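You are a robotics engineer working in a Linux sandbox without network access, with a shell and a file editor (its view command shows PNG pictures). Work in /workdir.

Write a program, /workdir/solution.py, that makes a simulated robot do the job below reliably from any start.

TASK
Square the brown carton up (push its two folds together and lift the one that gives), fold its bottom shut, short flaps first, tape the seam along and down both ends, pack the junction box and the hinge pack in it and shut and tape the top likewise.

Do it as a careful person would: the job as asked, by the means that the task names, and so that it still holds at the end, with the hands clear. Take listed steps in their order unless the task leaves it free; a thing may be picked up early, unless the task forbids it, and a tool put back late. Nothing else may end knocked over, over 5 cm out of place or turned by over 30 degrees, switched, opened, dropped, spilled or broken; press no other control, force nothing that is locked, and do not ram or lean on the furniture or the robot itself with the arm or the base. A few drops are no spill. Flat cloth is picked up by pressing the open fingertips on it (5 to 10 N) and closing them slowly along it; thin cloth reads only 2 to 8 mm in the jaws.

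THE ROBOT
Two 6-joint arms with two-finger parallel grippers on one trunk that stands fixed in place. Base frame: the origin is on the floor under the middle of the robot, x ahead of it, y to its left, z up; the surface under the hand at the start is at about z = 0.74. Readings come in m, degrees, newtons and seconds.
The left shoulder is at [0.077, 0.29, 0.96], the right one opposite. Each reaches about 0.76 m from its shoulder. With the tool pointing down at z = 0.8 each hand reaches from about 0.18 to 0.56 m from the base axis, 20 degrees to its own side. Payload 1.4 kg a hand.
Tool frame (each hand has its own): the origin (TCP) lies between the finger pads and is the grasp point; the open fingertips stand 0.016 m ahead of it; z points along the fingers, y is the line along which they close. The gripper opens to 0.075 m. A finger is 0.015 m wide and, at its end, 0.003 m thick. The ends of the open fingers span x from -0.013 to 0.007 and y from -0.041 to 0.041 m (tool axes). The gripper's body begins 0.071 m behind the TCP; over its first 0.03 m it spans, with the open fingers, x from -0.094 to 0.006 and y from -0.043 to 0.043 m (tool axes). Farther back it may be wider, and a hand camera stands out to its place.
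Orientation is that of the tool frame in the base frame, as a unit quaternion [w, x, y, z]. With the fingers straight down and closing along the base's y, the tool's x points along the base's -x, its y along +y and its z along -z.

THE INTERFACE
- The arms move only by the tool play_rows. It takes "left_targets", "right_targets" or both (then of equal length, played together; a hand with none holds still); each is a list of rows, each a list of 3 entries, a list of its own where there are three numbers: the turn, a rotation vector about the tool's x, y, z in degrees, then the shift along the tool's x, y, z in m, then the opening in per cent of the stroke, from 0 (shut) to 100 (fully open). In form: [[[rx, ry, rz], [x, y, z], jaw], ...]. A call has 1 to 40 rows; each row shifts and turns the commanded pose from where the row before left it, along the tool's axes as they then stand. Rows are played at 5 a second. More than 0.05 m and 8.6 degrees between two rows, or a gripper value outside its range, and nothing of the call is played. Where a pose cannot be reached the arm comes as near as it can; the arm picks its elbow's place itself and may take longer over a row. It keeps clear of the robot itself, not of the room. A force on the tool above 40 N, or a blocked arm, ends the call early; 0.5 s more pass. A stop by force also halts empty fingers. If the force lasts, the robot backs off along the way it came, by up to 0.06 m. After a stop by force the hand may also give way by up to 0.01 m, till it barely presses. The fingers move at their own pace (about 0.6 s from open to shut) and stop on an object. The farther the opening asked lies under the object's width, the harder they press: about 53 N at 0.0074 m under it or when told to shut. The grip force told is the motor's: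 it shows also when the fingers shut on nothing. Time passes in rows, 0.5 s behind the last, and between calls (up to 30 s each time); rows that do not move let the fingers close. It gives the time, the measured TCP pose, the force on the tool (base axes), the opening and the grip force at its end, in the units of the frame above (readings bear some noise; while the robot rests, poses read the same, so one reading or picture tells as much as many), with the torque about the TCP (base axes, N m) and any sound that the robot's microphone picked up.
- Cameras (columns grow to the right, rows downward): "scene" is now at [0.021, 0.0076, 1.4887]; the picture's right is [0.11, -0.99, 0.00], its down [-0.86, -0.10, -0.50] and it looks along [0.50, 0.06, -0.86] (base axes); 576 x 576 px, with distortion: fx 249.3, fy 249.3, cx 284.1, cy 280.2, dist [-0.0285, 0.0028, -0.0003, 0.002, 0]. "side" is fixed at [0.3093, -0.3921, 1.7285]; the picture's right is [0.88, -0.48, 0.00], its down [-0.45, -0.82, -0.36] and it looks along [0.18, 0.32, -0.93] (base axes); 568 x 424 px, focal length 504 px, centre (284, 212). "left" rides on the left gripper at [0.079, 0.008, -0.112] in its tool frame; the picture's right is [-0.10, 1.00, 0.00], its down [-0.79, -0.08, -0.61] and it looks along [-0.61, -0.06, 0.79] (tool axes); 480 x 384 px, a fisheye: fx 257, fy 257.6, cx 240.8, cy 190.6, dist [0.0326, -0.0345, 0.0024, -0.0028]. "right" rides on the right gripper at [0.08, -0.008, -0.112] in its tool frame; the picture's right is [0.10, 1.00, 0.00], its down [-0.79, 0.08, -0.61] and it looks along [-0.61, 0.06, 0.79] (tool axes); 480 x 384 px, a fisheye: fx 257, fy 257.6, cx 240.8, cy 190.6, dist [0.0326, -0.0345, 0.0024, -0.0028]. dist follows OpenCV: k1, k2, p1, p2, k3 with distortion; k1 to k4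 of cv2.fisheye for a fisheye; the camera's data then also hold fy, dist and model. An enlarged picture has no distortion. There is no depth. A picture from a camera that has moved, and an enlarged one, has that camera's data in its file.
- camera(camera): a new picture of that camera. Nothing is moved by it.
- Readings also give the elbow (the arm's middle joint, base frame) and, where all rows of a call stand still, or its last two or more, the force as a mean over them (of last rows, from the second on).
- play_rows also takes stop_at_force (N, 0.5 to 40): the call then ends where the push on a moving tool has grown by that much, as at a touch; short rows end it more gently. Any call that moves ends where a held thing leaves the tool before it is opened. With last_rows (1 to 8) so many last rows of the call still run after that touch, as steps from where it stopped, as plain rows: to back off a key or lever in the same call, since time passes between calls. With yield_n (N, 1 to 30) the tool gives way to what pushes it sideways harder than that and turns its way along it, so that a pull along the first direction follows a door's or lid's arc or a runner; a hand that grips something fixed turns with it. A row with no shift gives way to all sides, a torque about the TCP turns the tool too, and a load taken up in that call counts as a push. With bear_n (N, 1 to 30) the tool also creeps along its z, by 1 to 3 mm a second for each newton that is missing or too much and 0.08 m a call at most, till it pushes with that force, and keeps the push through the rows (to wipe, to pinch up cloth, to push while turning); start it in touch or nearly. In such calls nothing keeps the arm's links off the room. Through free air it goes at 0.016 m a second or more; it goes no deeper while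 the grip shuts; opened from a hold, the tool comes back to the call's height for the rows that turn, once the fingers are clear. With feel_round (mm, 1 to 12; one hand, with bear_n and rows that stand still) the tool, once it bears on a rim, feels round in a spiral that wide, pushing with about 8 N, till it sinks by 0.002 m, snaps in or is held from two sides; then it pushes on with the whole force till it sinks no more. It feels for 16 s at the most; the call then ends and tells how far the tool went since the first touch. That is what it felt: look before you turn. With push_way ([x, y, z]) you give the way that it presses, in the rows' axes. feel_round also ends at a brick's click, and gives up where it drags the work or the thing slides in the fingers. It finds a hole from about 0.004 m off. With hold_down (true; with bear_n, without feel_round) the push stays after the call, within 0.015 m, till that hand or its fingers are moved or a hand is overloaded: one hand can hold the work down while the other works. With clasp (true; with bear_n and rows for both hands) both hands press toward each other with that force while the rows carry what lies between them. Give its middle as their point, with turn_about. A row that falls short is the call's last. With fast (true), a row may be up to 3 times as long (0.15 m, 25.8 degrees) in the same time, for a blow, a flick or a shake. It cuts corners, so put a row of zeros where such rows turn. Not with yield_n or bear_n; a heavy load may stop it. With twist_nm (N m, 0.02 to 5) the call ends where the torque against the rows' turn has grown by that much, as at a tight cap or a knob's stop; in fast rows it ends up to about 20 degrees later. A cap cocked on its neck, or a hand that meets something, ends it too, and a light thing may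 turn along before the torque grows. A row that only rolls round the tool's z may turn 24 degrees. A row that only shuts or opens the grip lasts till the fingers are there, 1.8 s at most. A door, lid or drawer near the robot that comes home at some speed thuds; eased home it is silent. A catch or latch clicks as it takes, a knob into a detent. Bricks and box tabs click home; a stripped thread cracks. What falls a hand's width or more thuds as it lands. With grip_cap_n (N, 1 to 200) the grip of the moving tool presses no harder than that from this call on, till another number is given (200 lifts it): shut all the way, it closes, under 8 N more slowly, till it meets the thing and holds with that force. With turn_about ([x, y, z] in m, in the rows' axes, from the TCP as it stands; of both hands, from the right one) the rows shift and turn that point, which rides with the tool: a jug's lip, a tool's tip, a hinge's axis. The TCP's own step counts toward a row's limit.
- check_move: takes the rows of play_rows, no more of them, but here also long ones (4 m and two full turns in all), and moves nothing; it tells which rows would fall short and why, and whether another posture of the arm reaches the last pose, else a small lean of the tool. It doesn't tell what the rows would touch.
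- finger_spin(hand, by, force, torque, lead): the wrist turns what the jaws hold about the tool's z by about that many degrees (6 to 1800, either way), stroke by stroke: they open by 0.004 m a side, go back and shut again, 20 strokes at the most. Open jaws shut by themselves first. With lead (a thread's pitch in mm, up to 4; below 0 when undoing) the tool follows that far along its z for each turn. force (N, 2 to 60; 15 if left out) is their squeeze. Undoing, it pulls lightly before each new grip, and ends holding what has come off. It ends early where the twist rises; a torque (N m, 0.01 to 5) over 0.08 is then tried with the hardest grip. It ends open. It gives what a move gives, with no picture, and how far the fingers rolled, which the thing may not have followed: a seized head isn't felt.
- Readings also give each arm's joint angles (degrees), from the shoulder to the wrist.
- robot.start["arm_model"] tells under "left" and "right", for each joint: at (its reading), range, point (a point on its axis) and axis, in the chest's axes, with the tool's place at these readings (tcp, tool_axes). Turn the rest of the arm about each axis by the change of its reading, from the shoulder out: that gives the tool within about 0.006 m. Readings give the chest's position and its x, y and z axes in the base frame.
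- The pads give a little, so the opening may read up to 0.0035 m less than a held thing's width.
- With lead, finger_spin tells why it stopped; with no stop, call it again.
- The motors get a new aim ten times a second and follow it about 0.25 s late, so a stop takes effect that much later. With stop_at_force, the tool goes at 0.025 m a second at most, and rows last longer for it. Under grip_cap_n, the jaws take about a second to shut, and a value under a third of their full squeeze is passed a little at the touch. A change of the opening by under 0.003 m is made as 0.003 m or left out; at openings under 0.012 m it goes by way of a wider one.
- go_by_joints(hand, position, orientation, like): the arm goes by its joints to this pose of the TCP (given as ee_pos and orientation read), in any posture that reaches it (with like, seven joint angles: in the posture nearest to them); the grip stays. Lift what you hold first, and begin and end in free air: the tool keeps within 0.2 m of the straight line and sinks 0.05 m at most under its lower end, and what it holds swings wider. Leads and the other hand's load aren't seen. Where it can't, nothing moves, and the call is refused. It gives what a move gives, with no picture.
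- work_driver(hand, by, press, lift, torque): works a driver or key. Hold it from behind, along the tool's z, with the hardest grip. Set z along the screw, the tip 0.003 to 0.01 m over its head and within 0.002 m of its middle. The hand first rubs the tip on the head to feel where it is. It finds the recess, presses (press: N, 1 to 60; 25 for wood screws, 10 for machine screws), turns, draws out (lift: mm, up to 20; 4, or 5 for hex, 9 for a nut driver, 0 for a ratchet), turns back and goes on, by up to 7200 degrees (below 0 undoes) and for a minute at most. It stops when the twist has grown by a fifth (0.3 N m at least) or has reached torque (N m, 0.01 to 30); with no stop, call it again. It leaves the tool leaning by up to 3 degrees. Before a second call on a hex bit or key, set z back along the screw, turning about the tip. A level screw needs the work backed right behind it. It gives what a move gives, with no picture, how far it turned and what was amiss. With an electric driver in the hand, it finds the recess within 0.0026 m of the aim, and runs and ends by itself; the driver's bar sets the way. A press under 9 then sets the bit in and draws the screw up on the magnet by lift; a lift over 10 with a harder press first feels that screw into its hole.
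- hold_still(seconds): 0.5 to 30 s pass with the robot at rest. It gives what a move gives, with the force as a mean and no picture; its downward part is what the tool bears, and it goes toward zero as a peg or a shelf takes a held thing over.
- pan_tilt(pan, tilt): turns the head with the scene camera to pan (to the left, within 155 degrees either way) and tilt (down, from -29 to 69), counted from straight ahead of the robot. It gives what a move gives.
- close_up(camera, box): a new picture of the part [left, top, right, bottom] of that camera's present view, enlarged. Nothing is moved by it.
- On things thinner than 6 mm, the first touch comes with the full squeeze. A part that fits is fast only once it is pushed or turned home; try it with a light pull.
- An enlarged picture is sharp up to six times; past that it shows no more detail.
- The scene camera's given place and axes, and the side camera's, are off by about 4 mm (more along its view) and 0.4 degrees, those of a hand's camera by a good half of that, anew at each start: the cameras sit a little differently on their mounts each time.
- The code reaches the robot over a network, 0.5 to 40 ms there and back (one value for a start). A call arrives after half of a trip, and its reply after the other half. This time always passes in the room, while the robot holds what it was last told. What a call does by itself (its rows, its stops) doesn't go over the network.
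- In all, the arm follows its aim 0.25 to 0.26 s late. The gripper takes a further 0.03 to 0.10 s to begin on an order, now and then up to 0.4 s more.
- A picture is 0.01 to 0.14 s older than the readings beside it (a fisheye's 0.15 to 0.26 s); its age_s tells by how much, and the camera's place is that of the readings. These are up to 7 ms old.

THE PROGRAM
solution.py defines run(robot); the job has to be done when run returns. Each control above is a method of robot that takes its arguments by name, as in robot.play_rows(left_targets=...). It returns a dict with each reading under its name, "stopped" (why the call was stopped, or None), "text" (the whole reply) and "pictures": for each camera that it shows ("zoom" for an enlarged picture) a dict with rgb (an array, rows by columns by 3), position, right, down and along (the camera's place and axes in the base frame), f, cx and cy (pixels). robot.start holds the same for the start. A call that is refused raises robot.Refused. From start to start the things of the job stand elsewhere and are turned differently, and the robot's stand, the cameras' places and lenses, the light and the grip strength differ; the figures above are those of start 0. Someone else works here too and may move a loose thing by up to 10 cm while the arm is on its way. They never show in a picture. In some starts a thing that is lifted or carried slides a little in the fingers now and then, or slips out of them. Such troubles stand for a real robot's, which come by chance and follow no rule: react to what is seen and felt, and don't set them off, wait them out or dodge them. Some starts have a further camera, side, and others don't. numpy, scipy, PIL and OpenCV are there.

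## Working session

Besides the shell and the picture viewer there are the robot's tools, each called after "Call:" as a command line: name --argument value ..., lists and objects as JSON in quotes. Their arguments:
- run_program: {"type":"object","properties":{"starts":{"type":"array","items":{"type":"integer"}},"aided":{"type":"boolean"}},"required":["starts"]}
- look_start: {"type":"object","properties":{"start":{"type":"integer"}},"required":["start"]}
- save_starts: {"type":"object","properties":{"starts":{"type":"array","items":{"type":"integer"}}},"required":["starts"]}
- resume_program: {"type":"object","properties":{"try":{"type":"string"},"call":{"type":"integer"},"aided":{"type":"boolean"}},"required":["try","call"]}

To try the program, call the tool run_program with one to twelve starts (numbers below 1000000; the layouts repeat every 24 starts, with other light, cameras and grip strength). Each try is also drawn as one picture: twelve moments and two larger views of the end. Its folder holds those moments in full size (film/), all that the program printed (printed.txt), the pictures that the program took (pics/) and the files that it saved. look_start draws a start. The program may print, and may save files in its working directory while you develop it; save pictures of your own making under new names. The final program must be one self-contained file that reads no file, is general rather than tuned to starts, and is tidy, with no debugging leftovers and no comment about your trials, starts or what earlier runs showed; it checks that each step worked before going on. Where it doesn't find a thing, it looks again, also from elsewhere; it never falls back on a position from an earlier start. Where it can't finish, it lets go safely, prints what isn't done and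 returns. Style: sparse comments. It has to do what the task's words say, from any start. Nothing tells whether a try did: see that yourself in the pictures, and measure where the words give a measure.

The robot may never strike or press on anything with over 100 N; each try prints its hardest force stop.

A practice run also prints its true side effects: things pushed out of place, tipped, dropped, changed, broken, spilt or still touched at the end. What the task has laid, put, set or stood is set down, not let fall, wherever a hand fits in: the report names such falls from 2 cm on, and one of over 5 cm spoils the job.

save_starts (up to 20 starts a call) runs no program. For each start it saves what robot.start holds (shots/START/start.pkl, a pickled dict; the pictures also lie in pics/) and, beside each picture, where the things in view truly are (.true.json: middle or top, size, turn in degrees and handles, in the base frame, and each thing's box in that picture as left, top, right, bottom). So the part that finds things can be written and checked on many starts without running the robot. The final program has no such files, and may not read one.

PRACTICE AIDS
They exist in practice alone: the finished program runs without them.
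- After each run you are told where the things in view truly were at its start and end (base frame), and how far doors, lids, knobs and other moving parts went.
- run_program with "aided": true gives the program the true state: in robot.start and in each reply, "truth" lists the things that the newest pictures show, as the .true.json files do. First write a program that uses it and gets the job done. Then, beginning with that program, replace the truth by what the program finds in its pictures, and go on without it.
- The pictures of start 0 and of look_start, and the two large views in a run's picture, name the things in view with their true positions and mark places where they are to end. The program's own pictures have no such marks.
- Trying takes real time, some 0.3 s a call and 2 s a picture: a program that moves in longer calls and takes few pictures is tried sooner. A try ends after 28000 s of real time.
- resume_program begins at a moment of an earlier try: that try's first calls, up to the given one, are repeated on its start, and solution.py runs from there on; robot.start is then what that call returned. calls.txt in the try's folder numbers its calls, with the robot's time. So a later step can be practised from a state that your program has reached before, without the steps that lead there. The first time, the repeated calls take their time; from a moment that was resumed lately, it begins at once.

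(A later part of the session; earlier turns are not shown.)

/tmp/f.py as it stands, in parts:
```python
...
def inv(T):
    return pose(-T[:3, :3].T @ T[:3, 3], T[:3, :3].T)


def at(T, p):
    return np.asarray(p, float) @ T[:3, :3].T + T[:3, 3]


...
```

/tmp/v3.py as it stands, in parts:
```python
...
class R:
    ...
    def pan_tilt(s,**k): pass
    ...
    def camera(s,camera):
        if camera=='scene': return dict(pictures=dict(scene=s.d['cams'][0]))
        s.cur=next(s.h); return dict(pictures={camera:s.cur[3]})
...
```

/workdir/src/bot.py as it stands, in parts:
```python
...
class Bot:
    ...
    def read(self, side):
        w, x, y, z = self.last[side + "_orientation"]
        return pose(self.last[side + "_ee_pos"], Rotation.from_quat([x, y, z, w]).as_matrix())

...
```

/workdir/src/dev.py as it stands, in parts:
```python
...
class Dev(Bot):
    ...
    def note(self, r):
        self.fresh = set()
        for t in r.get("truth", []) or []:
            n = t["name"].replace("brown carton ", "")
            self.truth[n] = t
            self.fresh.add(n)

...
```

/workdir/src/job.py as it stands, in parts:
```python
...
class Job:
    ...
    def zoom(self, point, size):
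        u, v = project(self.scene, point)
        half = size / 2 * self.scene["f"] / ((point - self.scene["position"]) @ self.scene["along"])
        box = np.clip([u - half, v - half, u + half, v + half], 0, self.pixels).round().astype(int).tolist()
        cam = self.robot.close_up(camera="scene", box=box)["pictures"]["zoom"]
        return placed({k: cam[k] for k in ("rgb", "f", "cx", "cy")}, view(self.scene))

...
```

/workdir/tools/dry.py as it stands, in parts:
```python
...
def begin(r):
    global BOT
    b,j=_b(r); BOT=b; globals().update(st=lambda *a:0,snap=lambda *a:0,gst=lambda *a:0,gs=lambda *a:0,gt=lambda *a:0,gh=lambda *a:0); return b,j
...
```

View /workdir/v/a.png

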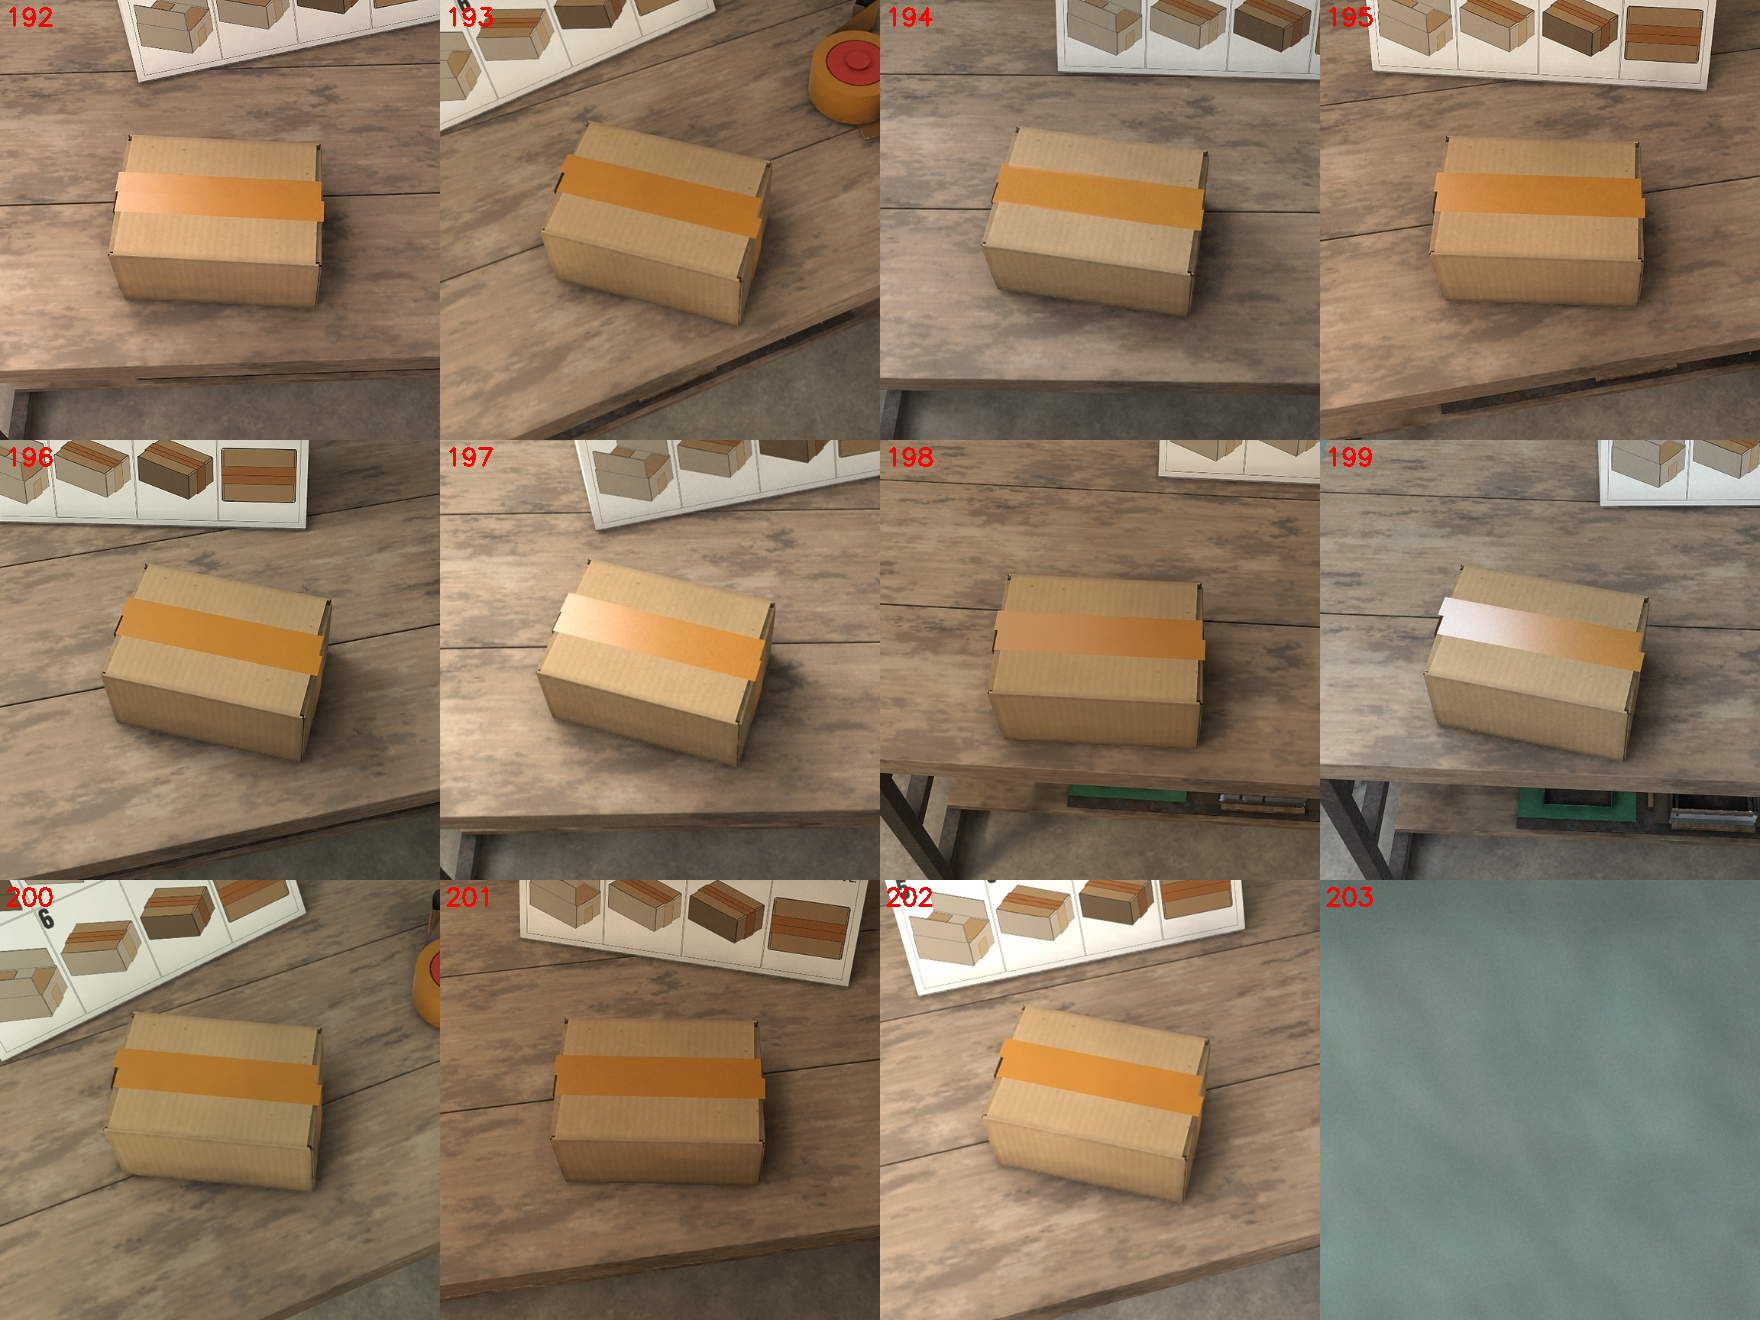

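View /workdir/runs/148_start203/film.png

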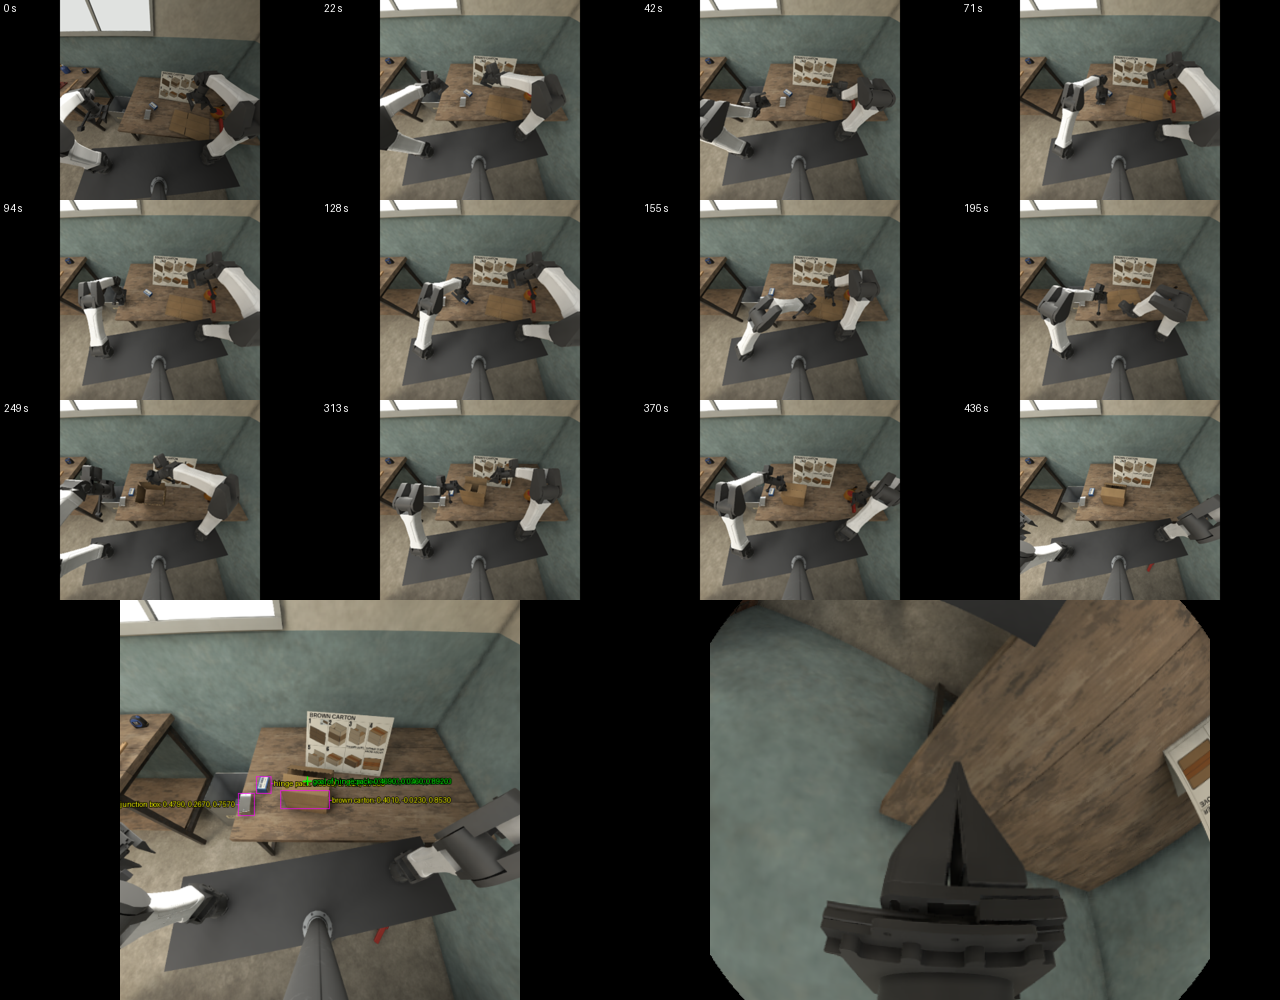

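```bash
cd /workdir && sed -n 190,240p runs/148_start203/calls.txt | tr '\n' ';'; ls runs/148_start203/pics | tail -30 | tr '\n' ' '; cat src/dev.py | head -150
```

```text
190 354.4 s play_rows;191 355.8 s play_rows;192 357.1 s play_rows;193 359.2 s play_rows;194 361.7 s play_rows;195 361.7 s close_up;196 367.6 s play_rows;197 367.6 s close_up;198 370.4 s play_rows;199 370.4 s camera;200 372.2 s play_rows;201 375.9 s play_rows;202 377.0 s play_rows;203 379.2 s play_rows;204 381.1 s play_rows;205 381.1 s camera;206 382.3 s play_rows;207 383.4 s play_rows;208 386.9 s play_rows;209 390.4 s play_rows;210 391.3 s play_rows;211 392.5 s play_rows;212 392.5 s close_up;213 393.6 s play_rows;214 398.4 s play_rows;215 400.1 s play_rows;216 401.2 s play_rows;217 405.7 s play_rows;218 406.4 s go_by_joints;219 407.1 s go_by_joints;220 407.8 s play_rows;221 409.5 s play_rows;222 410.2 s play_rows;223 411.8 s play_rows;224 415.0 s play_rows;225 415.0 s close_up;226 419.1 s play_rows;227 419.1 s close_up;228 422.3 s play_rows;229 422.3 s close_up;230 422.6 s close_up;231 422.9 s close_up;232 423.2 s close_up;233 424.3 s play_rows;234 425.8 s play_rows;235 426.5 s play_rows;236 428.0 s play_rows;237 432.5 s play_rows;238 436.2 s play_rows;190_zoom.json 190_zoom.png 201_zoom.json 201_zoom.png 210_zoom.json 210_zoom.png 221_zoom.json 221_zoom.png 230_zoom.json 230_zoom.png 232_zoom.json 232_zoom.png 235_right.json 235_right.png 241_right.json 241_right.png 249_zoom.json 249_zoom.png 263_zoom.json 263_zoom.png 265_zoom.json 265_zoom.png 267_zoom.json 267_zoom.png 268_zoom.json 268_zoom.png 269_zoom.json 269_zoom.png 270_zoom.json 270_zoom.png 

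import copy, pickle, time, os, json
np.set_printoptions(precision=4, suppress=True, linewidth=200)


class Counter:
    def __init__(self, robot, n):
        self._r, self.n, self.start, self.Refused = robot, n, robot.start, robot.Refused

    def __getattr__(self, name):
        f = getattr(self._r, name)
        def call(**k):
            self.n += 1
            if self.n > globals().get("CAP", 1300): raise RuntimeError("cap")
            return f(**k)
        return call


class Dev(Bot):
    job = None

    def __init__(self, robot):
        st = globals().get("RESUME")
        Bot.__init__(self, Counter(robot, st["n"] if st else 0))
        self.log, self.truth, self.cams = [], {}, {}
        if st:
            self.cmd = {s: np.array(v) for s, v in st["cmd"].items()}
            self.sent = {s: np.array(v) for s, v in st["sent"].items()}
            self.drag = {s: np.array(v) for s, v in st["drag"].items()}
            self.jaw = st["jaw"]
            self.truth = st["truth"]
            self.errors, self.load = {s: np.r_[v, np.zeros(12)][:18] for s, v in st["offset"].items()}, st["load"]
        self.note(robot.start); SLIP.update({s: a[:6] for s, a in self.errors.items()})

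    def note(self, r):
        self.fresh = set()
        for t in r.get("truth", []) or []:
            n = t["name"].replace("brown carton ", "")
            self.truth[n] = t
            self.fresh.add(n)

    def after(self):
        self.note(self.last)
        self.log.append(dict(n=self.robot.n, offset=dict(self.errors), load=dict(self.load), job=copy.deepcopy({k: v for k, v in vars(self.job).items() if k not in ("bot", "robot", "top", "latest")}) if self.job else None, cmd={s: T.tolist() for s, T in self.cmd.items()}, sent={s: T.tolist() for s, T in self.sent.items()}, drag={s: T.tolist() for s, T in self.drag.items()}, jaw=dict(self.jaw), truth=dict(self.truth), fresh=list(self.fresh),
                             r={k: v for k, v in self.last.items() if k not in ("pictures", "truth")}))
        pickle.dump(self.log, open("log.pkl", "wb"))
        extra = [l for l in self.last["text"].split("\n") if not re.match(r"(left|right)[_ ](ee_pos|orientation|force|mean force|torque|opening|finger_force|joint|elbow)|chest|head|clock|stopped in|stops so far", l)]
        if extra:
            print(*[e.replace("heard: ", "*") for e in extra], end=" ")

    def show(self, tag, *sides):
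        print(f"[{self.robot.n}] {tag}", end="")
        for s in sides:
            M, C = self.hand(s), self.cmd[s]
            print(f" {s[0].upper()}: p", M[:3, 3].round(3), "dp", ((M[:3, 3] - C[:3, 3]) * 1000).round(0).astype(int),
                  "F", self.force(s).round(0).astype(int), "op", round(self.opening(s) * 1000, 1), end="")
        print()

    def carton(self):
        T = self.truth
        f = lambda n: (("%d" if n in self.fresh else "(%d)") % T[n]["now"]) if n in T else "?"
        c = T.get("inside", {})
        print("     walls", f("left wall"), f("right wall"), f("back wall"), "| bot LRFB", *[f(s + " bottom flap") for s in ("left", "right", "front", "back")],
              "| top", *[f(s + " top flap") for s in ("left", "right", "front", "back")], "|", c.get("top"), c.get("yaw"),
              *([T["brown carton"]["centre"], T["brown carton"]["tilt"]] if "brown carton" in self.fresh else []))

    def zoom(self, cam, P, size):
        if cam not in self.cams or cam in SIDES:
            self.cams[cam] = {k: v for k, v in self.robot.camera(camera=cam)["pictures"][cam].items()}
        c = self.cams[cam]
        u = project(c, P)
        h = size / 2 * c["f"] / ((np.asarray(P) - c["position"]) @ c["along"])
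        H, W = c["rgb"].shape[:2]
        box = [max(0, u[0] - h), max(0, u[1] - h), min(W, u[0] + h), min(H, u[1] + h)]
        try:
            r = self.robot.close_up(camera=cam, box=[int(round(v)) for v in box])
        except self.robot.Refused as e:
            print("zoom refused", e); return
        self.note(r)
        r["pictures"]["zoom"]["rgb"]
        return r["pictures"]["zoom"]

    def head(self, P):
        d = np.asarray(P) - vec(0, 0, 1.5)
        self.last = self.robot.pan_tilt(pan=float(np.degrees(np.arctan2(d[1], d[0]))), tilt=float(min(68, np.degrees(np.arctan2(-d[2], np.hypot(*d[:2]))))))
        self.cams.pop("scene", None)
        self.after()


def quiet(fn):
    """Sends the prints to out.txt."""
    def run(robot):
        import contextlib, traceback
        with open("out.txt", "w") as f, contextlib.redirect_stdout(f):
            try:
                fn(robot)
            except Exception:
                traceback.print_exc(file=f)
    return run


def flat(b):
    c=b.truth["inside"]; z=b.truth["junction box"]["foot_top_z"][0]
    return pose([c["top"][0],c["top"][1],z],rot(Z,c["yaw"]))@pose([0,0.0397,0]), c["yaw"]


def gunframe(b):
    g = b.truth["red tape gun"]
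    return pose(g["handles"][0], rot(Z, g["yaw"]))


def guntruth(b):
    g = b.truth["red tape gun"]; h = vec(*g["handles"][0]); d = vec(*g["centre"]) - h
    R0 = b.read("right")[:3, :3] @ (b.job.H[:3, :3] if b.job.H is not None else np.array([[0, 0, -1], [0, 1, 0], [1, 0, 0.0]]))
    def err(w):
        R = expm(w) @ R0
        return np.r_[(R @ vec(0.0933, 0.0173, 0) - d) * 10, R[2, 2] - np.cos(np.radians(g["tilt"])), w * 0.02]
    return pose(h, expm(least_squares(err, np.zeros(3)).x) @ R0)


WALLS = ("front", "right", "back", "left")


def cartontruth(b):
    T = b.truth
    th = [T[n]["now"] if n != "back wall" else 180 - T[n]["now"] for n in ("left wall", "right wall", "back wall") if n in b.fresh] or [getattr(b, "th", 2 if "left wall" not in T else T["left wall"]["now"])]
    b.th = th = th[0]
    names = ["brown carton"] + [w + " wall" for w in WALLS[1:]] + [w + e for e in (" bottom flap", " top flap") for w in WALLS]
    flaps = vec(*[T[n]["now"] if n in T else 0 for n in names[4:]])
    A, B = [], []
    for n, (P, half) in zip(names, boards(th, flaps)):
        if n in b.fresh:
            A.append(P[:3, 3]); B.append(T[n]["centre"])
            if "pivot" in T[n] and "flap" in n:
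                A.append(at(P, Y * FLAP / 2 * (1 if "bottom" in n else -1))); B.append(T[n]["pivot"])
    if "inside" in b.fresh:
        A.append(vec(-arc(SHORT / 2, th)[0], -0.0397, 0)); B.append(T["inside"]["top"])
    c = T.get("brown carton") or T["inside"]
    K = T.get("K")
    if K is None:
        K = pose(T["inside"]["top"], rot(Z, c["yaw"])) @ pose(Y * 0.0397)
    if len(A) > 1:
        A, B = np.array(A), np.array(B)
        K = nudged(K, least_squares(lambda d: np.r_[(at(nudged(K, d), A) - B).ravel(), d * 0.002], np.zeros(6)).x)
    T["K"] = K
    return K, th, flaps


class Aided(Work):
```

```bash
cd /workdir && python3 -c "
import cv2,numpy as np
d='runs/148_start203/pics/'
ims=[cv2.imread(d+n+'.png') for n in ('232_zoom','235_right','241_right','249_zoom','263_zoom','265_zoom')]
ims=[cv2.resize(i,(600,600)) for i in ims]
cv2.imwrite('v/b.png',np.vstack([np.hstack(ims[:3]),np.hstack(ims[3:])]))"
```

```text
(no output)
```

View /workdir/v/b.png

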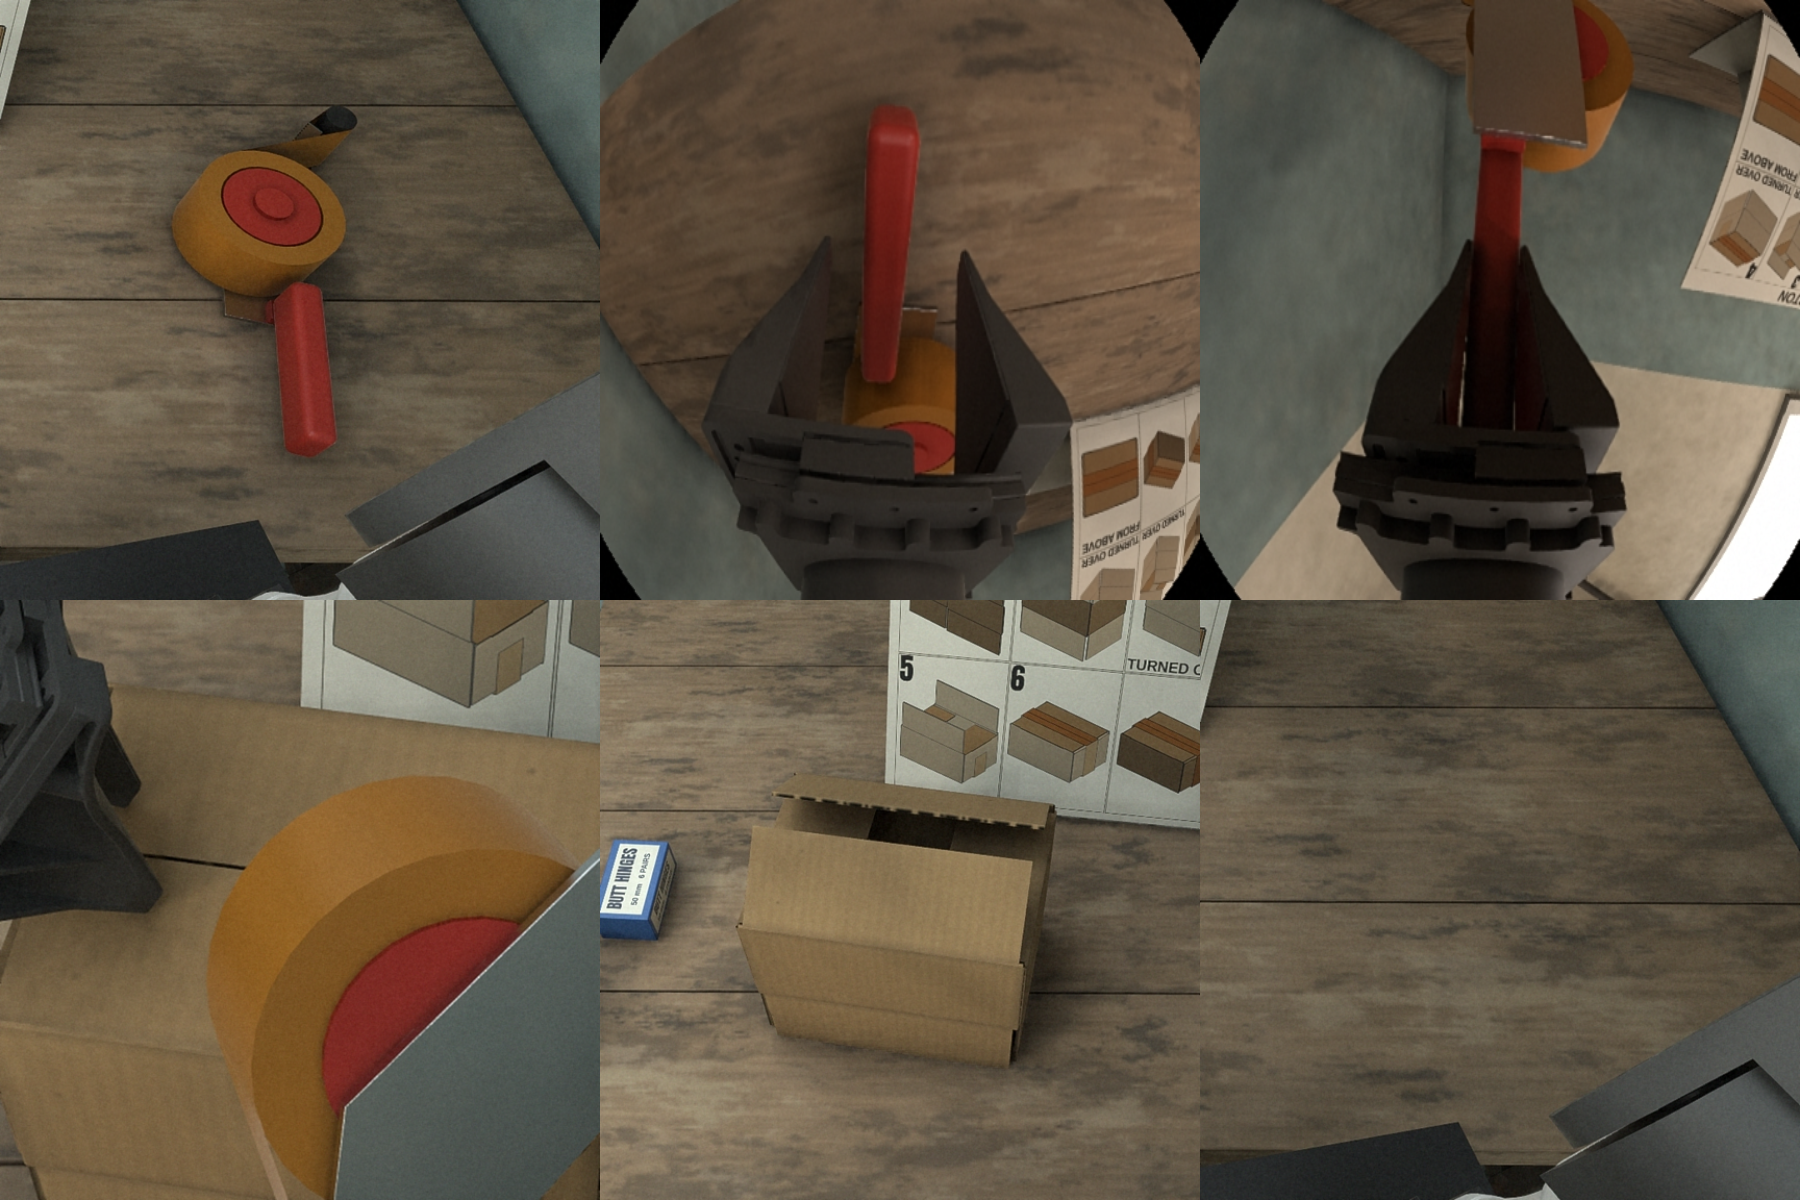

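```bash
cd /workdir && ls runs/148_start203; sed -n 150,251p src/dev.py; cat exp/e74.py; cat tools/mk.py
```

```text
calls.txt
film
film.png
pics
printed.txt
solution.py
class Aided(Work):
    flipped, hybrid = False, False

    def zoom(self, point, size):
        close = self.robot.close_up
        def spy(**k):
            r = close(**k); self.bot.note(r); return r
        self.robot.close_up = spy
        try: return Work.zoom(self, point, size)
        finally: del self.robot.close_up

    def look(self, point, size):
        global CAM
        CAM = Work.look(self, point, size)
        return CAM

    def see(self, *beliefs):
        beliefs = beliefs or [self.carton]
        K, a, f = Work.see(self, *beliefs)
        if not self.bot.truth:
            print(f"[{self.robot.n}] see", K[:2, 3].round(3), round(heading(K[:3, 0])), round(a), f[4:].round()); return K, a, f
        T, th, g = self.truly()
        pickle.dump(dict(cam={k: v for k, v in CAM.items() if k not in ("shade", "pale", *TINTS)}, wood=self.wood, leaflet=self.leaflet, z=self.z, beliefs=beliefs, truth=(T, th, g), fresh=self.bot.fresh), open(f"see{self.robot.n:03}.pkl", "wb"))
        print(re.sub(" +", " ", f"[{self.robot.n}] see {K[:2, 3].round(3)} {heading(K[:3, 0]):.0f} err {((K - T)[:3, 3] * 1000).round().astype(int)} {np.degrees(logm(K[:3, :3] @ T[:3, :3].T)).round().astype(int)} a {a:.0f}/{th:.0f} f {f[4:].round().astype(int)}/{g[4:].round().astype(int)}"))
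        if self.hybrid:
            self.carton = K, a, g
        return self.carton

    def truly(self):
        K, a, f = cartontruth(self.bot)
        alike = [(K, a, f), (K @ pose(R=rot(Z, 180)), 180 - a, f[[4, 7, 6, 5, 0, 3, 2, 1]])]
        alike += [(K @ pose((0, 0, arc(SHORT, a)[1] - SHORT), rot(Y, 180)), a, f[[2, 3, 0, 1, 6, 7, 4, 5]]) for K, a, f in alike]
        return max(alike, key=lambda c: (c[0][:3, :3] * self.carton[0][:3, :3]).sum())


def begin(robot):
    if "RESUMES" in globals():
        globals()["RESUME"] = min(RESUMES, key=lambda e: np.linalg.norm(np.r_[robot.start["left_ee_pos"], robot.start["right_ee_pos"]] - e["r"]))
    b = Dev(robot)
    j = Aided(b)
    b.job = j
    if "RESUME" in globals():
        vars(j).update(RESUME["job"])
    def st(tag, *sides):
        if not b.truth: return print(f"[{b.robot.n}] {tag}", *[f"{b.opening(h) * 1000:.1f}" for h in sides])
        K, th, f = cartontruth(b)
        I = lambda v: ",".join(str(int(round(x))) for x in np.ravel(v))
        now = np.r_[K[:3, 3] * 1000, Rotation.from_matrix(K[:3, :3]).as_euler('ZYX', True), th]
        s = f"{b.robot.n} {tag}"
        if abs(now - getattr(b, "k0", 999)).max() > 2.5: s += f" K{I(now[:3])} ypr{I(now[3:6])} a{I(th)}"; b.k0 = now
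        if abs(f - getattr(b, "f0", 999)).max() > 2.5: s += " f" + I(f); b.f0 = f
        for h in sides:
            s += f" {h[0].upper()}{I(at(inv(K) @ b.hand(h), TIP) * 1000)} F{I(b.force(h))} o{b.opening(h) * 1000:.0f}"
        print(s)
    def snap(size=0.45, cam="side", P=None):
        b.zoom(cam if cam != "side" or "side" in robot.start["pictures"] else "scene", cartontruth(b)[0][:3, 3] if P is None else P, size)
    def gh(j):
        if not b.truth: return
        cams = [j.look(at(b.hand("right") @ j.H, GUN_MIDDLE), 0.45), j.glance("right")]
        D = inv(b.hand("right") @ j.H) @ guntruth(b)
        pickle.dump(dict(cams=[{k: v for k, v in c.items() if k not in ("shade", *TINTS)} for c in cams], woods=[j.wood, j.eyes["right"][1]], hand=b.hand("right"), H=j.H, G=guntruth(b), K=j.carton, T=j.truly()), open(f"gun{b.robot.n:04}.pkl", "wb"))
        print("inhand", ((at(D, ROLLER) - ROLLER) * 1000).round(), np.degrees(logm(D[:3, :3])).round())
    def gt(name, s=None, pad=None):
        if name not in b.truth: return
        t = b.truth[name]; I = lambda v: ",".join(str(int(round(x))) for x in np.ravel(v))
        print(b.robot.n, name, I(vec(*t["centre"]) * 1000) if s else I(at(inv(j.truly()[0]), t["centre"]) * 1000), t["yaw"], t["tilt"], *(["pad", I((at(b.hand(s), pad) - t["centre"]) * 1000), "F", I(b.force(s))] if s else []), "" if name in b.fresh else "stale")
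    globals().update(st=st, snap=snap, gt=gt, gh=gh)
    return b, j
GROL = vec(0.2345, -0.0335, 0)


def GR(h, a):
    x = vec(np.cos(np.radians(a)), 0, -np.sin(np.radians(a))); y = vec(-x[2], 0, x[0])
    return rot(Z, h) @ np.column_stack([x, y, np.cross(x, y)])


def gst(b, tag):
    if not b.truth: return print(b.robot.n, tag)
    G = guntruth(b); K, th, f = cartontruth(b)
    K = b.job.truly()[0]; I = lambda v: " ".join(str(int(round(x))) for x in np.ravel(v))
    print(b.robot.n, tag, "K", I(K[:2, 3] * 1000), I(heading(K[:3, 0])), "roller", I((at(inv(K) @ G, GROL) - Y * HEIGHT) * 1000), "hat", I([np.degrees(np.arctan2(G[0, 2], -G[1, 2])), np.degrees(np.arctan2(-G[2, 0], G[2, 1])), b.truth["red tape gun"]["tilt"]]), "F", I(b.force("right")),
          "" if "red tape gun" in b.fresh else "STALE")



def gs(b, e):
    if not b.truth: return
    G = guntruth(b); K = b.job.truly()[0]; I = lambda v: " ".join(str(int(round(x))) for x in np.ravel(v))
    print("(" + I((at(inv(K) @ G, GROL) - Y * HEIGHT) * 1000), "|", I(e) + ")", end="")



def bare(c):
    return {k: v for k, v in c.items() if k not in ("shade", *TINTS)}


def gv(j, cam, G, x):
    if j.bot.truth: pickle.dump(dict(cam=bare(cam), wood=j.eyes["right"][1], G=G, x=x), open(f"butt{j.robot.n:04}.pkl", "wb"))


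def gd(j, cam, K, u):
    if j.bot.truth: pickle.dump(dict(cam=bare(cam), wood=j.wood, K=K, u=u, true=at(inv(j.truly()[0]) @ guntruth(j.bot), ROLLER) - Y * HEIGHT), open(f"roll{j.robot.n:04}.pkl", "wb"))

def run(robot):
    b,j=begin(robot)
    try:
        j.see(); j.restore_gun(); print("RESTORED"); j.see(); j.tape_half(); print("DONE")
    except Halt as e: print('HALT',e); j.recover(); j.see()
    finally:
        robot.pan_tilt(pan=120,tilt=0)
#!/usr/bin/env python3
"""mk.py exp.py [run_dir call]...: builds solution.py for an experiment"""
import sys,pickle,glob
src=''.join(open(f'/workdir/src/{n}.py').read() for n in ('kin','eye','box','plan','bot','job','move','goods','square','turn','shut','tape','work','dev'))
E=[]
for p,n in zip(sys.argv[2::2],sys.argv[3::2]):
    log=pickle.load(open(sorted(glob.glob(f'/workdir/runs/{p}*'))[0]+'/log.pkl','rb'))
    e=[l for l in log if l['n']<=int(n)][-1]
    nxt=[l for l in log if l['n']>int(n)]
    E.append(dict(e,n=int(n),r=list(e['r']['left_ee_pos'])+list(e['r']['right_ee_pos'])))
if E: src+='\nRESUMES=pickle.loads(%r)\n'%pickle.dumps(E)
open('/workdir/solution.py','w').write(src+open(sys.argv[1]).read()+'\nrun=quiet(run)\n')
```

```bash
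cd /workdir && cat > exp/e76.py <<'EOF'

def run(robot):
    b,j=begin(robot)
    for c in ("right","scene","left"):
        r=robot.camera(camera=c); b.note(r); r["pictures"][c]["rgb"]
    b.zoom("scene", b.read("right")[:3,3]+b.read("right")[:3,2]*0.1, 0.5)
    print(robot.start["text"])
    print(b.truth["red tape gun"])
    T=b.read("right"); g=b.truth["red tape gun"]
    print("handle in hand", at(inv(T), g["handles"][0]), "centre", at(inv(T), g["centre"]))
    robot.pan_tilt(pan=120,tilt=0)
EOF
python3 tools/mk.py exp/e76.py
```

```text
(no output)
```

Call:
resume_program --try "148_start203" --call 207 --aided true

```text
start 203: the program ran to its end; ended at 386 s after 6 calls; force stops 0; side effects: carton back bottom is still touched; carton front bottom is still touched; tape gun is still touched; picture: runs/149_start203/film.png
truly, at the start (base frame, m): brown carton middle [0.356, -0.25, 0.738], turned -115.0 degrees; junction box middle [0.441, 0.071, 0.757], turned -9.0 degrees; brown carton inside top [0.32, -0.233, 0.81], turned -115.0 degrees; hinge pack middle [0.548, 0.014, 0.753], turned 42.0 degrees; brown carton left wall middle [0.369, -0.223, 0.744], turned to 2.0 degrees (shut 90.0, open 0.0); brown carton back wall middle [0.297, -0.377, 0.747], turned to 178.0 degrees (shut 90.0, open 0.0); brown carton front bottom flap middle [0.283, -0.216, 0.738], turned to 0.0 degrees (shut 90.0, open 0.0); brown carton left bottom flap middle [0.299, -0.19, 0.744], turned to 0.0 degrees (shut 90.0, open 0.0); brown carton front top flap middle [0.43, -0.285, 0.738], turned to 0.0 degrees (shut 90.0, open 0.0); brown carton left top flap middle [0.439, -0.256, 0.744], turned to 0.0 degrees (shut 90.0, open 0.0); brown carton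 back bottom flap middle [0.223, -0.342, 0.747], turned to 0.0 degrees (shut 90.0, open 0.0); brown carton back top flap middle [0.37, -0.411, 0.747], turned to 0.0 degrees (shut 90.0, open 0.0); red tape gun middle [0.371, -0.604, 0.765], turned -24.0 degrees; leaflet middle [0.698, -0.281, 0.869], turned -107.0 degrees
truly, at the end (base frame, m): brown carton middle [0.401, -0.023, 0.853], turned -109.0 degrees; junction box middle [0.479, 0.267, 0.757], turned -3.0 degrees; brown carton inside top [0.469, -0.046, 0.892], turned -109.0 degrees; hinge pack middle [0.59, 0.182, 0.753], turned -13.0 degrees; brown carton left bottom flap middle [0.489, 0.014, 0.894], turned to 90.0 degrees (shut 90.0, open 0.0); brown carton left wall middle [0.502, 0.048, 0.853], turned to 87.8 degrees (shut 90.0, open 0.0); brown carton front bottom flap middle [0.435, -0.034, 0.898], turned to 90.3 degrees (shut 90.0, open 0.0); brown carton back bottom flap middle [0.502, -0.063, 0.898], turned to 90.3 degrees (shut 90.0, open 0.0); red tape gun middle [0.444, -0.645, 0.904], turned -23.0 degrees; brown carton back wall middle [0.536, -0.074, 0.853], turned to 92.2 degrees (shut 90.0, open 0.0); brown carton left top flap middle [0.502, 0.048, 0.775], turned to -1.1 degrees (shut 90.0, open 0.0); brown carton front top flap middle [0.402, -0.023, 0.771], turned to 0.2 degrees (shut 90.0, open 0.0); brown carton back top flap middle [0.535, -0.074, 0.771], turned to 0.9 degrees (shut 90.0, open 0.0); leaflet middle [0.698, -0.281, 0.869], turned -107.0 degrees
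truly, parts that move: brown carton left wall turns from 90 (shut) to 0 (open) degrees: 2 at the start, 2 to 135 on the way, 87.8 at the end; brown carton back wall turns from 90 (shut) to 0 (open) degrees: 178 at the start, 45 to 178 on the way, 92.2 at the end; brown carton front bottom flap turns from 90 (shut) to 0 (open) degrees: 0 at the start, -0.2 to 90.3 on the way, 90.3 at the end; brown carton left bottom flap turns from 90 (shut) to 0 (open) degrees: 0 at the start, 0 to 102.2 on the way, 90 at the end; brown carton front top flap turns from 90 (shut) to 0 (open) degrees: 0 at the start, -1.4 to 4.5 on the way, 0.2 at the end; brown carton left top flap turns from 90 (shut) to 0 (open) degrees: 0 at the start, -3.1 to 0 on the way, -1.1 at the end; brown carton back bottom flap turns from 90 (shut) to 0 (open) degrees: 0 at the start, -29.1 to 90.3 on the way, 90.3 at the end; brown carton back top flap turns from 90 (shut) to 0 (open) degrees: 0 at the start, -3.2 to 2.4 on the way, 0.9 at the end
```

Call:
resume_program --try "148_start203" --call 208 --aided true

```text
start 203: the program ran to its end; ended at 389 s after 6 calls; force stops 0; side effects: carton back bottom is still touched; carton front bottom is still touched; tape gun is still touched; picture: runs/150_start203/film.png
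truly, at the start (base frame, m): brown carton middle [0.356, -0.25, 0.738], turned -115.0 degrees; junction box middle [0.441, 0.071, 0.757], turned -9.0 degrees; brown carton inside top [0.32, -0.233, 0.81], turned -115.0 degrees; hinge pack middle [0.548, 0.014, 0.753], turned 42.0 degrees; brown carton left wall middle [0.369, -0.223, 0.744], turned to 2.0 degrees (shut 90.0, open 0.0); brown carton back wall middle [0.297, -0.377, 0.747], turned to 178.0 degrees (shut 90.0, open 0.0); brown carton front bottom flap middle [0.283, -0.216, 0.738], turned to 0.0 degrees (shut 90.0, open 0.0); brown carton left bottom flap middle [0.299, -0.19, 0.744], turned to 0.0 degrees (shut 90.0, open 0.0); brown carton front top flap middle [0.43, -0.285, 0.738], turned to 0.0 degrees (shut 90.0, open 0.0); brown carton left top flap middle [0.439, -0.256, 0.744], turned to 0.0 degrees (shut 90.0, open 0.0); brown carton back bottom flap middle [0.223, -0.342, 0.747], turned to 0.0 degrees (shut 90.0, open 0.0); brown carton back top flap middle [0.37, -0.411, 0.747], turned to 0.0 degrees (shut 90.0, open 0.0); red tape gun middle [0.371, -0.604, 0.765], turned -24.0 degrees; leaflet middle [0.698, -0.281, 0.869], turned -107.0 degrees
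truly, at the end (base frame, m): brown carton middle [0.401, -0.023, 0.853], turned -109.0 degrees; junction box middle [0.479, 0.267, 0.757], turned -3.0 degrees; brown carton inside top [0.469, -0.046, 0.892], turned -109.0 degrees; hinge pack middle [0.59, 0.182, 0.753], turned -13.0 degrees; brown carton left bottom flap middle [0.489, 0.014, 0.894], turned to 90.0 degrees (shut 90.0, open 0.0); brown carton left wall middle [0.502, 0.048, 0.853], turned to 87.8 degrees (shut 90.0, open 0.0); brown carton front bottom flap middle [0.435, -0.034, 0.898], turned to 90.3 degrees (shut 90.0, open 0.0); brown carton back bottom flap middle [0.502, -0.063, 0.898], turned to 90.3 degrees (shut 90.0, open 0.0); brown carton back wall middle [0.536, -0.074, 0.853], turned to 92.2 degrees (shut 90.0, open 0.0); brown carton left top flap middle [0.502, 0.048, 0.775], turned to -1.1 degrees (shut 90.0, open 0.0); brown carton right bottom flap middle [0.448, -0.111, 0.894], turned to 90.8 degrees (shut 90.0, open 0.0); red tape gun middle [0.323, -0.258, 0.899], turned 110.0 degrees; brown carton front top flap middle [0.402, -0.023, 0.771], turned to 0.2 degrees (shut 90.0, open 0.0); brown carton right wall middle [0.435, -0.145, 0.853], turned to 87.8 degrees (shut 90.0, open 0.0); brown carton right top flap middle [0.435, -0.144, 0.775], turned to 1.0 degrees (shut 90.0, open 0.0); leaflet middle [0.698, -0.281, 0.869], turned -107.0 degrees
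truly, parts that move: brown carton left wall turns from 90 (shut) to 0 (open) degrees: 2 at the start, 2 to 87.8 on the way, 87.8 at the end; brown carton back wall turns from 90 (shut) to 0 (open) degrees: 178 at the start, 92.2 to 178 on the way, 92.2 at the end; brown carton front bottom flap turns from 90 (shut) to 0 (open) degrees: 0 at the start, 0 to 90.3 on the way, 90.3 at the end; brown carton left bottom flap turns from 90 (shut) to 0 (open) degrees: 0 at the start, 0 to 90 on the way, 90 at the end; brown carton front top flap turns from 90 (shut) to 0 (open) degrees: 0 at the start, 0 to 0.2 on the way, 0.2 at the end; brown carton left top flap turns from 90 (shut) to 0 (open) degrees: 0 at the start, -1.1 to 0 on the way, -1.1 at the end; brown carton back bottom flap turns from 90 (shut) to 0 (open) degrees: 0 at the start, 0 to 90.3 on the way, 90.3 at the end; brown carton back top flap turns from 90 (shut) to 0 (open) degrees: 0 at the start, 0 to 0 on the way, 0 at the end
```

Call:
resume_program --try "148_start203" --call 209 --aided true

```text
start 203: the program ran to its end; ended at 393 s after 6 calls; force stops 0; side effects: carton back bottom is still touched; carton front bottom is still touched; tape gun is still touched; picture: runs/151_start203/film.png
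truly, at the start (base frame, m): brown carton middle [0.356, -0.25, 0.738], turned -115.0 degrees; junction box middle [0.441, 0.071, 0.757], turned -9.0 degrees; brown carton inside top [0.32, -0.233, 0.81], turned -115.0 degrees; hinge pack middle [0.548, 0.014, 0.753], turned 42.0 degrees; brown carton left wall middle [0.369, -0.223, 0.744], turned to 2.0 degrees (shut 90.0, open 0.0); brown carton back wall middle [0.297, -0.377, 0.747], turned to 178.0 degrees (shut 90.0, open 0.0); brown carton front bottom flap middle [0.283, -0.216, 0.738], turned to 0.0 degrees (shut 90.0, open 0.0); brown carton left bottom flap middle [0.299, -0.19, 0.744], turned to 0.0 degrees (shut 90.0, open 0.0); brown carton front top flap middle [0.43, -0.285, 0.738], turned to 0.0 degrees (shut 90.0, open 0.0); brown carton left top flap middle [0.439, -0.256, 0.744], turned to 0.0 degrees (shut 90.0, open 0.0); brown carton back bottom flap middle [0.223, -0.342, 0.747], turned to 0.0 degrees (shut 90.0, open 0.0); brown carton back top flap middle [0.37, -0.411, 0.747], turned to 0.0 degrees (shut 90.0, open 0.0); red tape gun middle [0.371, -0.604, 0.765], turned -24.0 degrees; leaflet middle [0.698, -0.281, 0.869], turned -107.0 degrees
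truly, at the end (base frame, m): brown carton middle [0.401, -0.023, 0.853], turned -109.0 degrees; junction box middle [0.479, 0.267, 0.757], turned -3.0 degrees; brown carton inside top [0.469, -0.046, 0.892], turned -109.0 degrees; hinge pack middle [0.59, 0.182, 0.753], turned -13.0 degrees; brown carton left bottom flap middle [0.489, 0.014, 0.894], turned to 90.0 degrees (shut 90.0, open 0.0); brown carton left wall middle [0.502, 0.048, 0.853], turned to 87.8 degrees (shut 90.0, open 0.0); brown carton front bottom flap middle [0.435, -0.034, 0.898], turned to 90.3 degrees (shut 90.0, open 0.0); brown carton back bottom flap middle [0.502, -0.063, 0.898], turned to 90.3 degrees (shut 90.0, open 0.0); brown carton back wall middle [0.536, -0.074, 0.853], turned to 92.2 degrees (shut 90.0, open 0.0); brown carton left top flap middle [0.502, 0.048, 0.775], turned to -1.1 degrees (shut 90.0, open 0.0); brown carton right bottom flap middle [0.448, -0.111, 0.894], turned to 90.8 degrees (shut 90.0, open 0.0); red tape gun middle [0.369, -0.089, 1.061], turned 115.0 degrees; brown carton front top flap middle [0.402, -0.023, 0.771], turned to 0.2 degrees (shut 90.0, open 0.0); brown carton right wall middle [0.435, -0.145, 0.853], turned to 87.8 degrees (shut 90.0, open 0.0); brown carton right top flap middle [0.435, -0.144, 0.775], turned to 1.0 degrees (shut 90.0, open 0.0); leaflet middle [0.698, -0.281, 0.869], turned -107.0 degrees
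truly, parts that move: brown carton left wall turns from 90 (shut) to 0 (open) degrees: 2 at the start, 2 to 87.8 on the way, 87.8 at the end; brown carton back wall turns from 90 (shut) to 0 (open) degrees: 178 at the start, 92.2 to 178 on the way, 92.2 at the end; brown carton front bottom flap turns from 90 (shut) to 0 (open) degrees: 0 at the start, 0 to 90.3 on the way, 90.3 at the end; brown carton left bottom flap turns from 90 (shut) to 0 (open) degrees: 0 at the start, 0 to 90 on the way, 90 at the end; brown carton front top flap turns from 90 (shut) to 0 (open) degrees: 0 at the start, 0 to 0.2 on the way, 0.2 at the end; brown carton left top flap turns from 90 (shut) to 0 (open) degrees: 0 at the start, -1.1 to 0 on the way, -1.1 at the end; brown carton back bottom flap turns from 90 (shut) to 0 (open) degrees: 0 at the start, 0 to 90.3 on the way, 90.3 at the end; brown carton back top flap turns from 90 (shut) to 0 (open) degrees: 0 at the start, 0 to 0 on the way, 0 at the end
```

Call:
resume_program --try "148_start203" --call 216 --aided true

```text
start 203: the program ran to its end; ended at 404 s after 6 calls; force stops 0; side effects: carton back bottom is still touched; carton front bottom is still touched; tape gun is still touched; picture: runs/152_start203/film.png
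truly, at the start (base frame, m): brown carton middle [0.356, -0.25, 0.738], turned -115.0 degrees; junction box middle [0.441, 0.071, 0.757], turned -9.0 degrees; brown carton inside top [0.32, -0.233, 0.81], turned -115.0 degrees; hinge pack middle [0.548, 0.014, 0.753], turned 42.0 degrees; brown carton left wall middle [0.369, -0.223, 0.744], turned to 2.0 degrees (shut 90.0, open 0.0); brown carton back wall middle [0.297, -0.377, 0.747], turned to 178.0 degrees (shut 90.0, open 0.0); brown carton front bottom flap middle [0.283, -0.216, 0.738], turned to 0.0 degrees (shut 90.0, open 0.0); brown carton left bottom flap middle [0.299, -0.19, 0.744], turned to 0.0 degrees (shut 90.0, open 0.0); brown carton front top flap middle [0.43, -0.285, 0.738], turned to 0.0 degrees (shut 90.0, open 0.0); brown carton left top flap middle [0.439, -0.256, 0.744], turned to 0.0 degrees (shut 90.0, open 0.0); brown carton back bottom flap middle [0.223, -0.342, 0.747], turned to 0.0 degrees (shut 90.0, open 0.0); brown carton back top flap middle [0.37, -0.411, 0.747], turned to 0.0 degrees (shut 90.0, open 0.0); red tape gun middle [0.371, -0.604, 0.765], turned -24.0 degrees; leaflet middle [0.698, -0.281, 0.869], turned -107.0 degrees
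truly, at the end (base frame, m): brown carton middle [0.401, -0.023, 0.853], turned -109.0 degrees; junction box middle [0.479, 0.267, 0.757], turned -3.0 degrees; brown carton inside top [0.469, -0.046, 0.892], turned -109.0 degrees; hinge pack middle [0.59, 0.182, 0.753], turned -13.0 degrees; brown carton left bottom flap middle [0.489, 0.014, 0.894], turned to 90.0 degrees (shut 90.0, open 0.0); brown carton left wall middle [0.502, 0.048, 0.853], turned to 87.8 degrees (shut 90.0, open 0.0); brown carton front bottom flap middle [0.435, -0.034, 0.898], turned to 90.3 degrees (shut 90.0, open 0.0); brown carton back bottom flap middle [0.502, -0.063, 0.898], turned to 90.3 degrees (shut 90.0, open 0.0); brown carton back wall middle [0.536, -0.074, 0.853], turned to 92.2 degrees (shut 90.0, open 0.0); brown carton left top flap middle [0.502, 0.048, 0.775], turned to -1.1 degrees (shut 90.0, open 0.0); brown carton right bottom flap middle [0.448, -0.111, 0.894], turned to 90.8 degrees (shut 90.0, open 0.0); red tape gun middle [0.427, -0.654, 0.884], turned -54.0 degrees; brown carton front top flap middle [0.402, -0.023, 0.771], turned to 0.2 degrees (shut 90.0, open 0.0); leaflet middle [0.698, -0.281, 0.869], turned -107.0 degrees
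truly, parts that move: brown carton left wall turns from 90 (shut) to 0 (open) degrees: 2 at the start, 2 to 87.8 on the way, 87.8 at the end; brown carton back wall turns from 90 (shut) to 0 (open) degrees: 178 at the start, 92.2 to 178 on the way, 92.2 at the end; brown carton front bottom flap turns from 90 (shut) to 0 (open) degrees: 0 at the start, 0 to 90.3 on the way, 90.3 at the end; brown carton left bottom flap turns from 90 (shut) to 0 (open) degrees: 0 at the start, 0 to 90 on the way, 90 at the end; brown carton front top flap turns from 90 (shut) to 0 (open) degrees: 0 at the start, 0 to 0.2 on the way, 0.2 at the end; brown carton left top flap turns from 90 (shut) to 0 (open) degrees: 0 at the start, -1.1 to 0 on the way, -1.1 at the end; brown carton back bottom flap turns from 90 (shut) to 0 (open) degrees: 0 at the start, 0 to 90.3 on the way, 90.3 at the end; brown carton back top flap turns from 90 (shut) to 0 (open) degrees: 0 at the start, 0 to 0 on the way, 0 at the end
```

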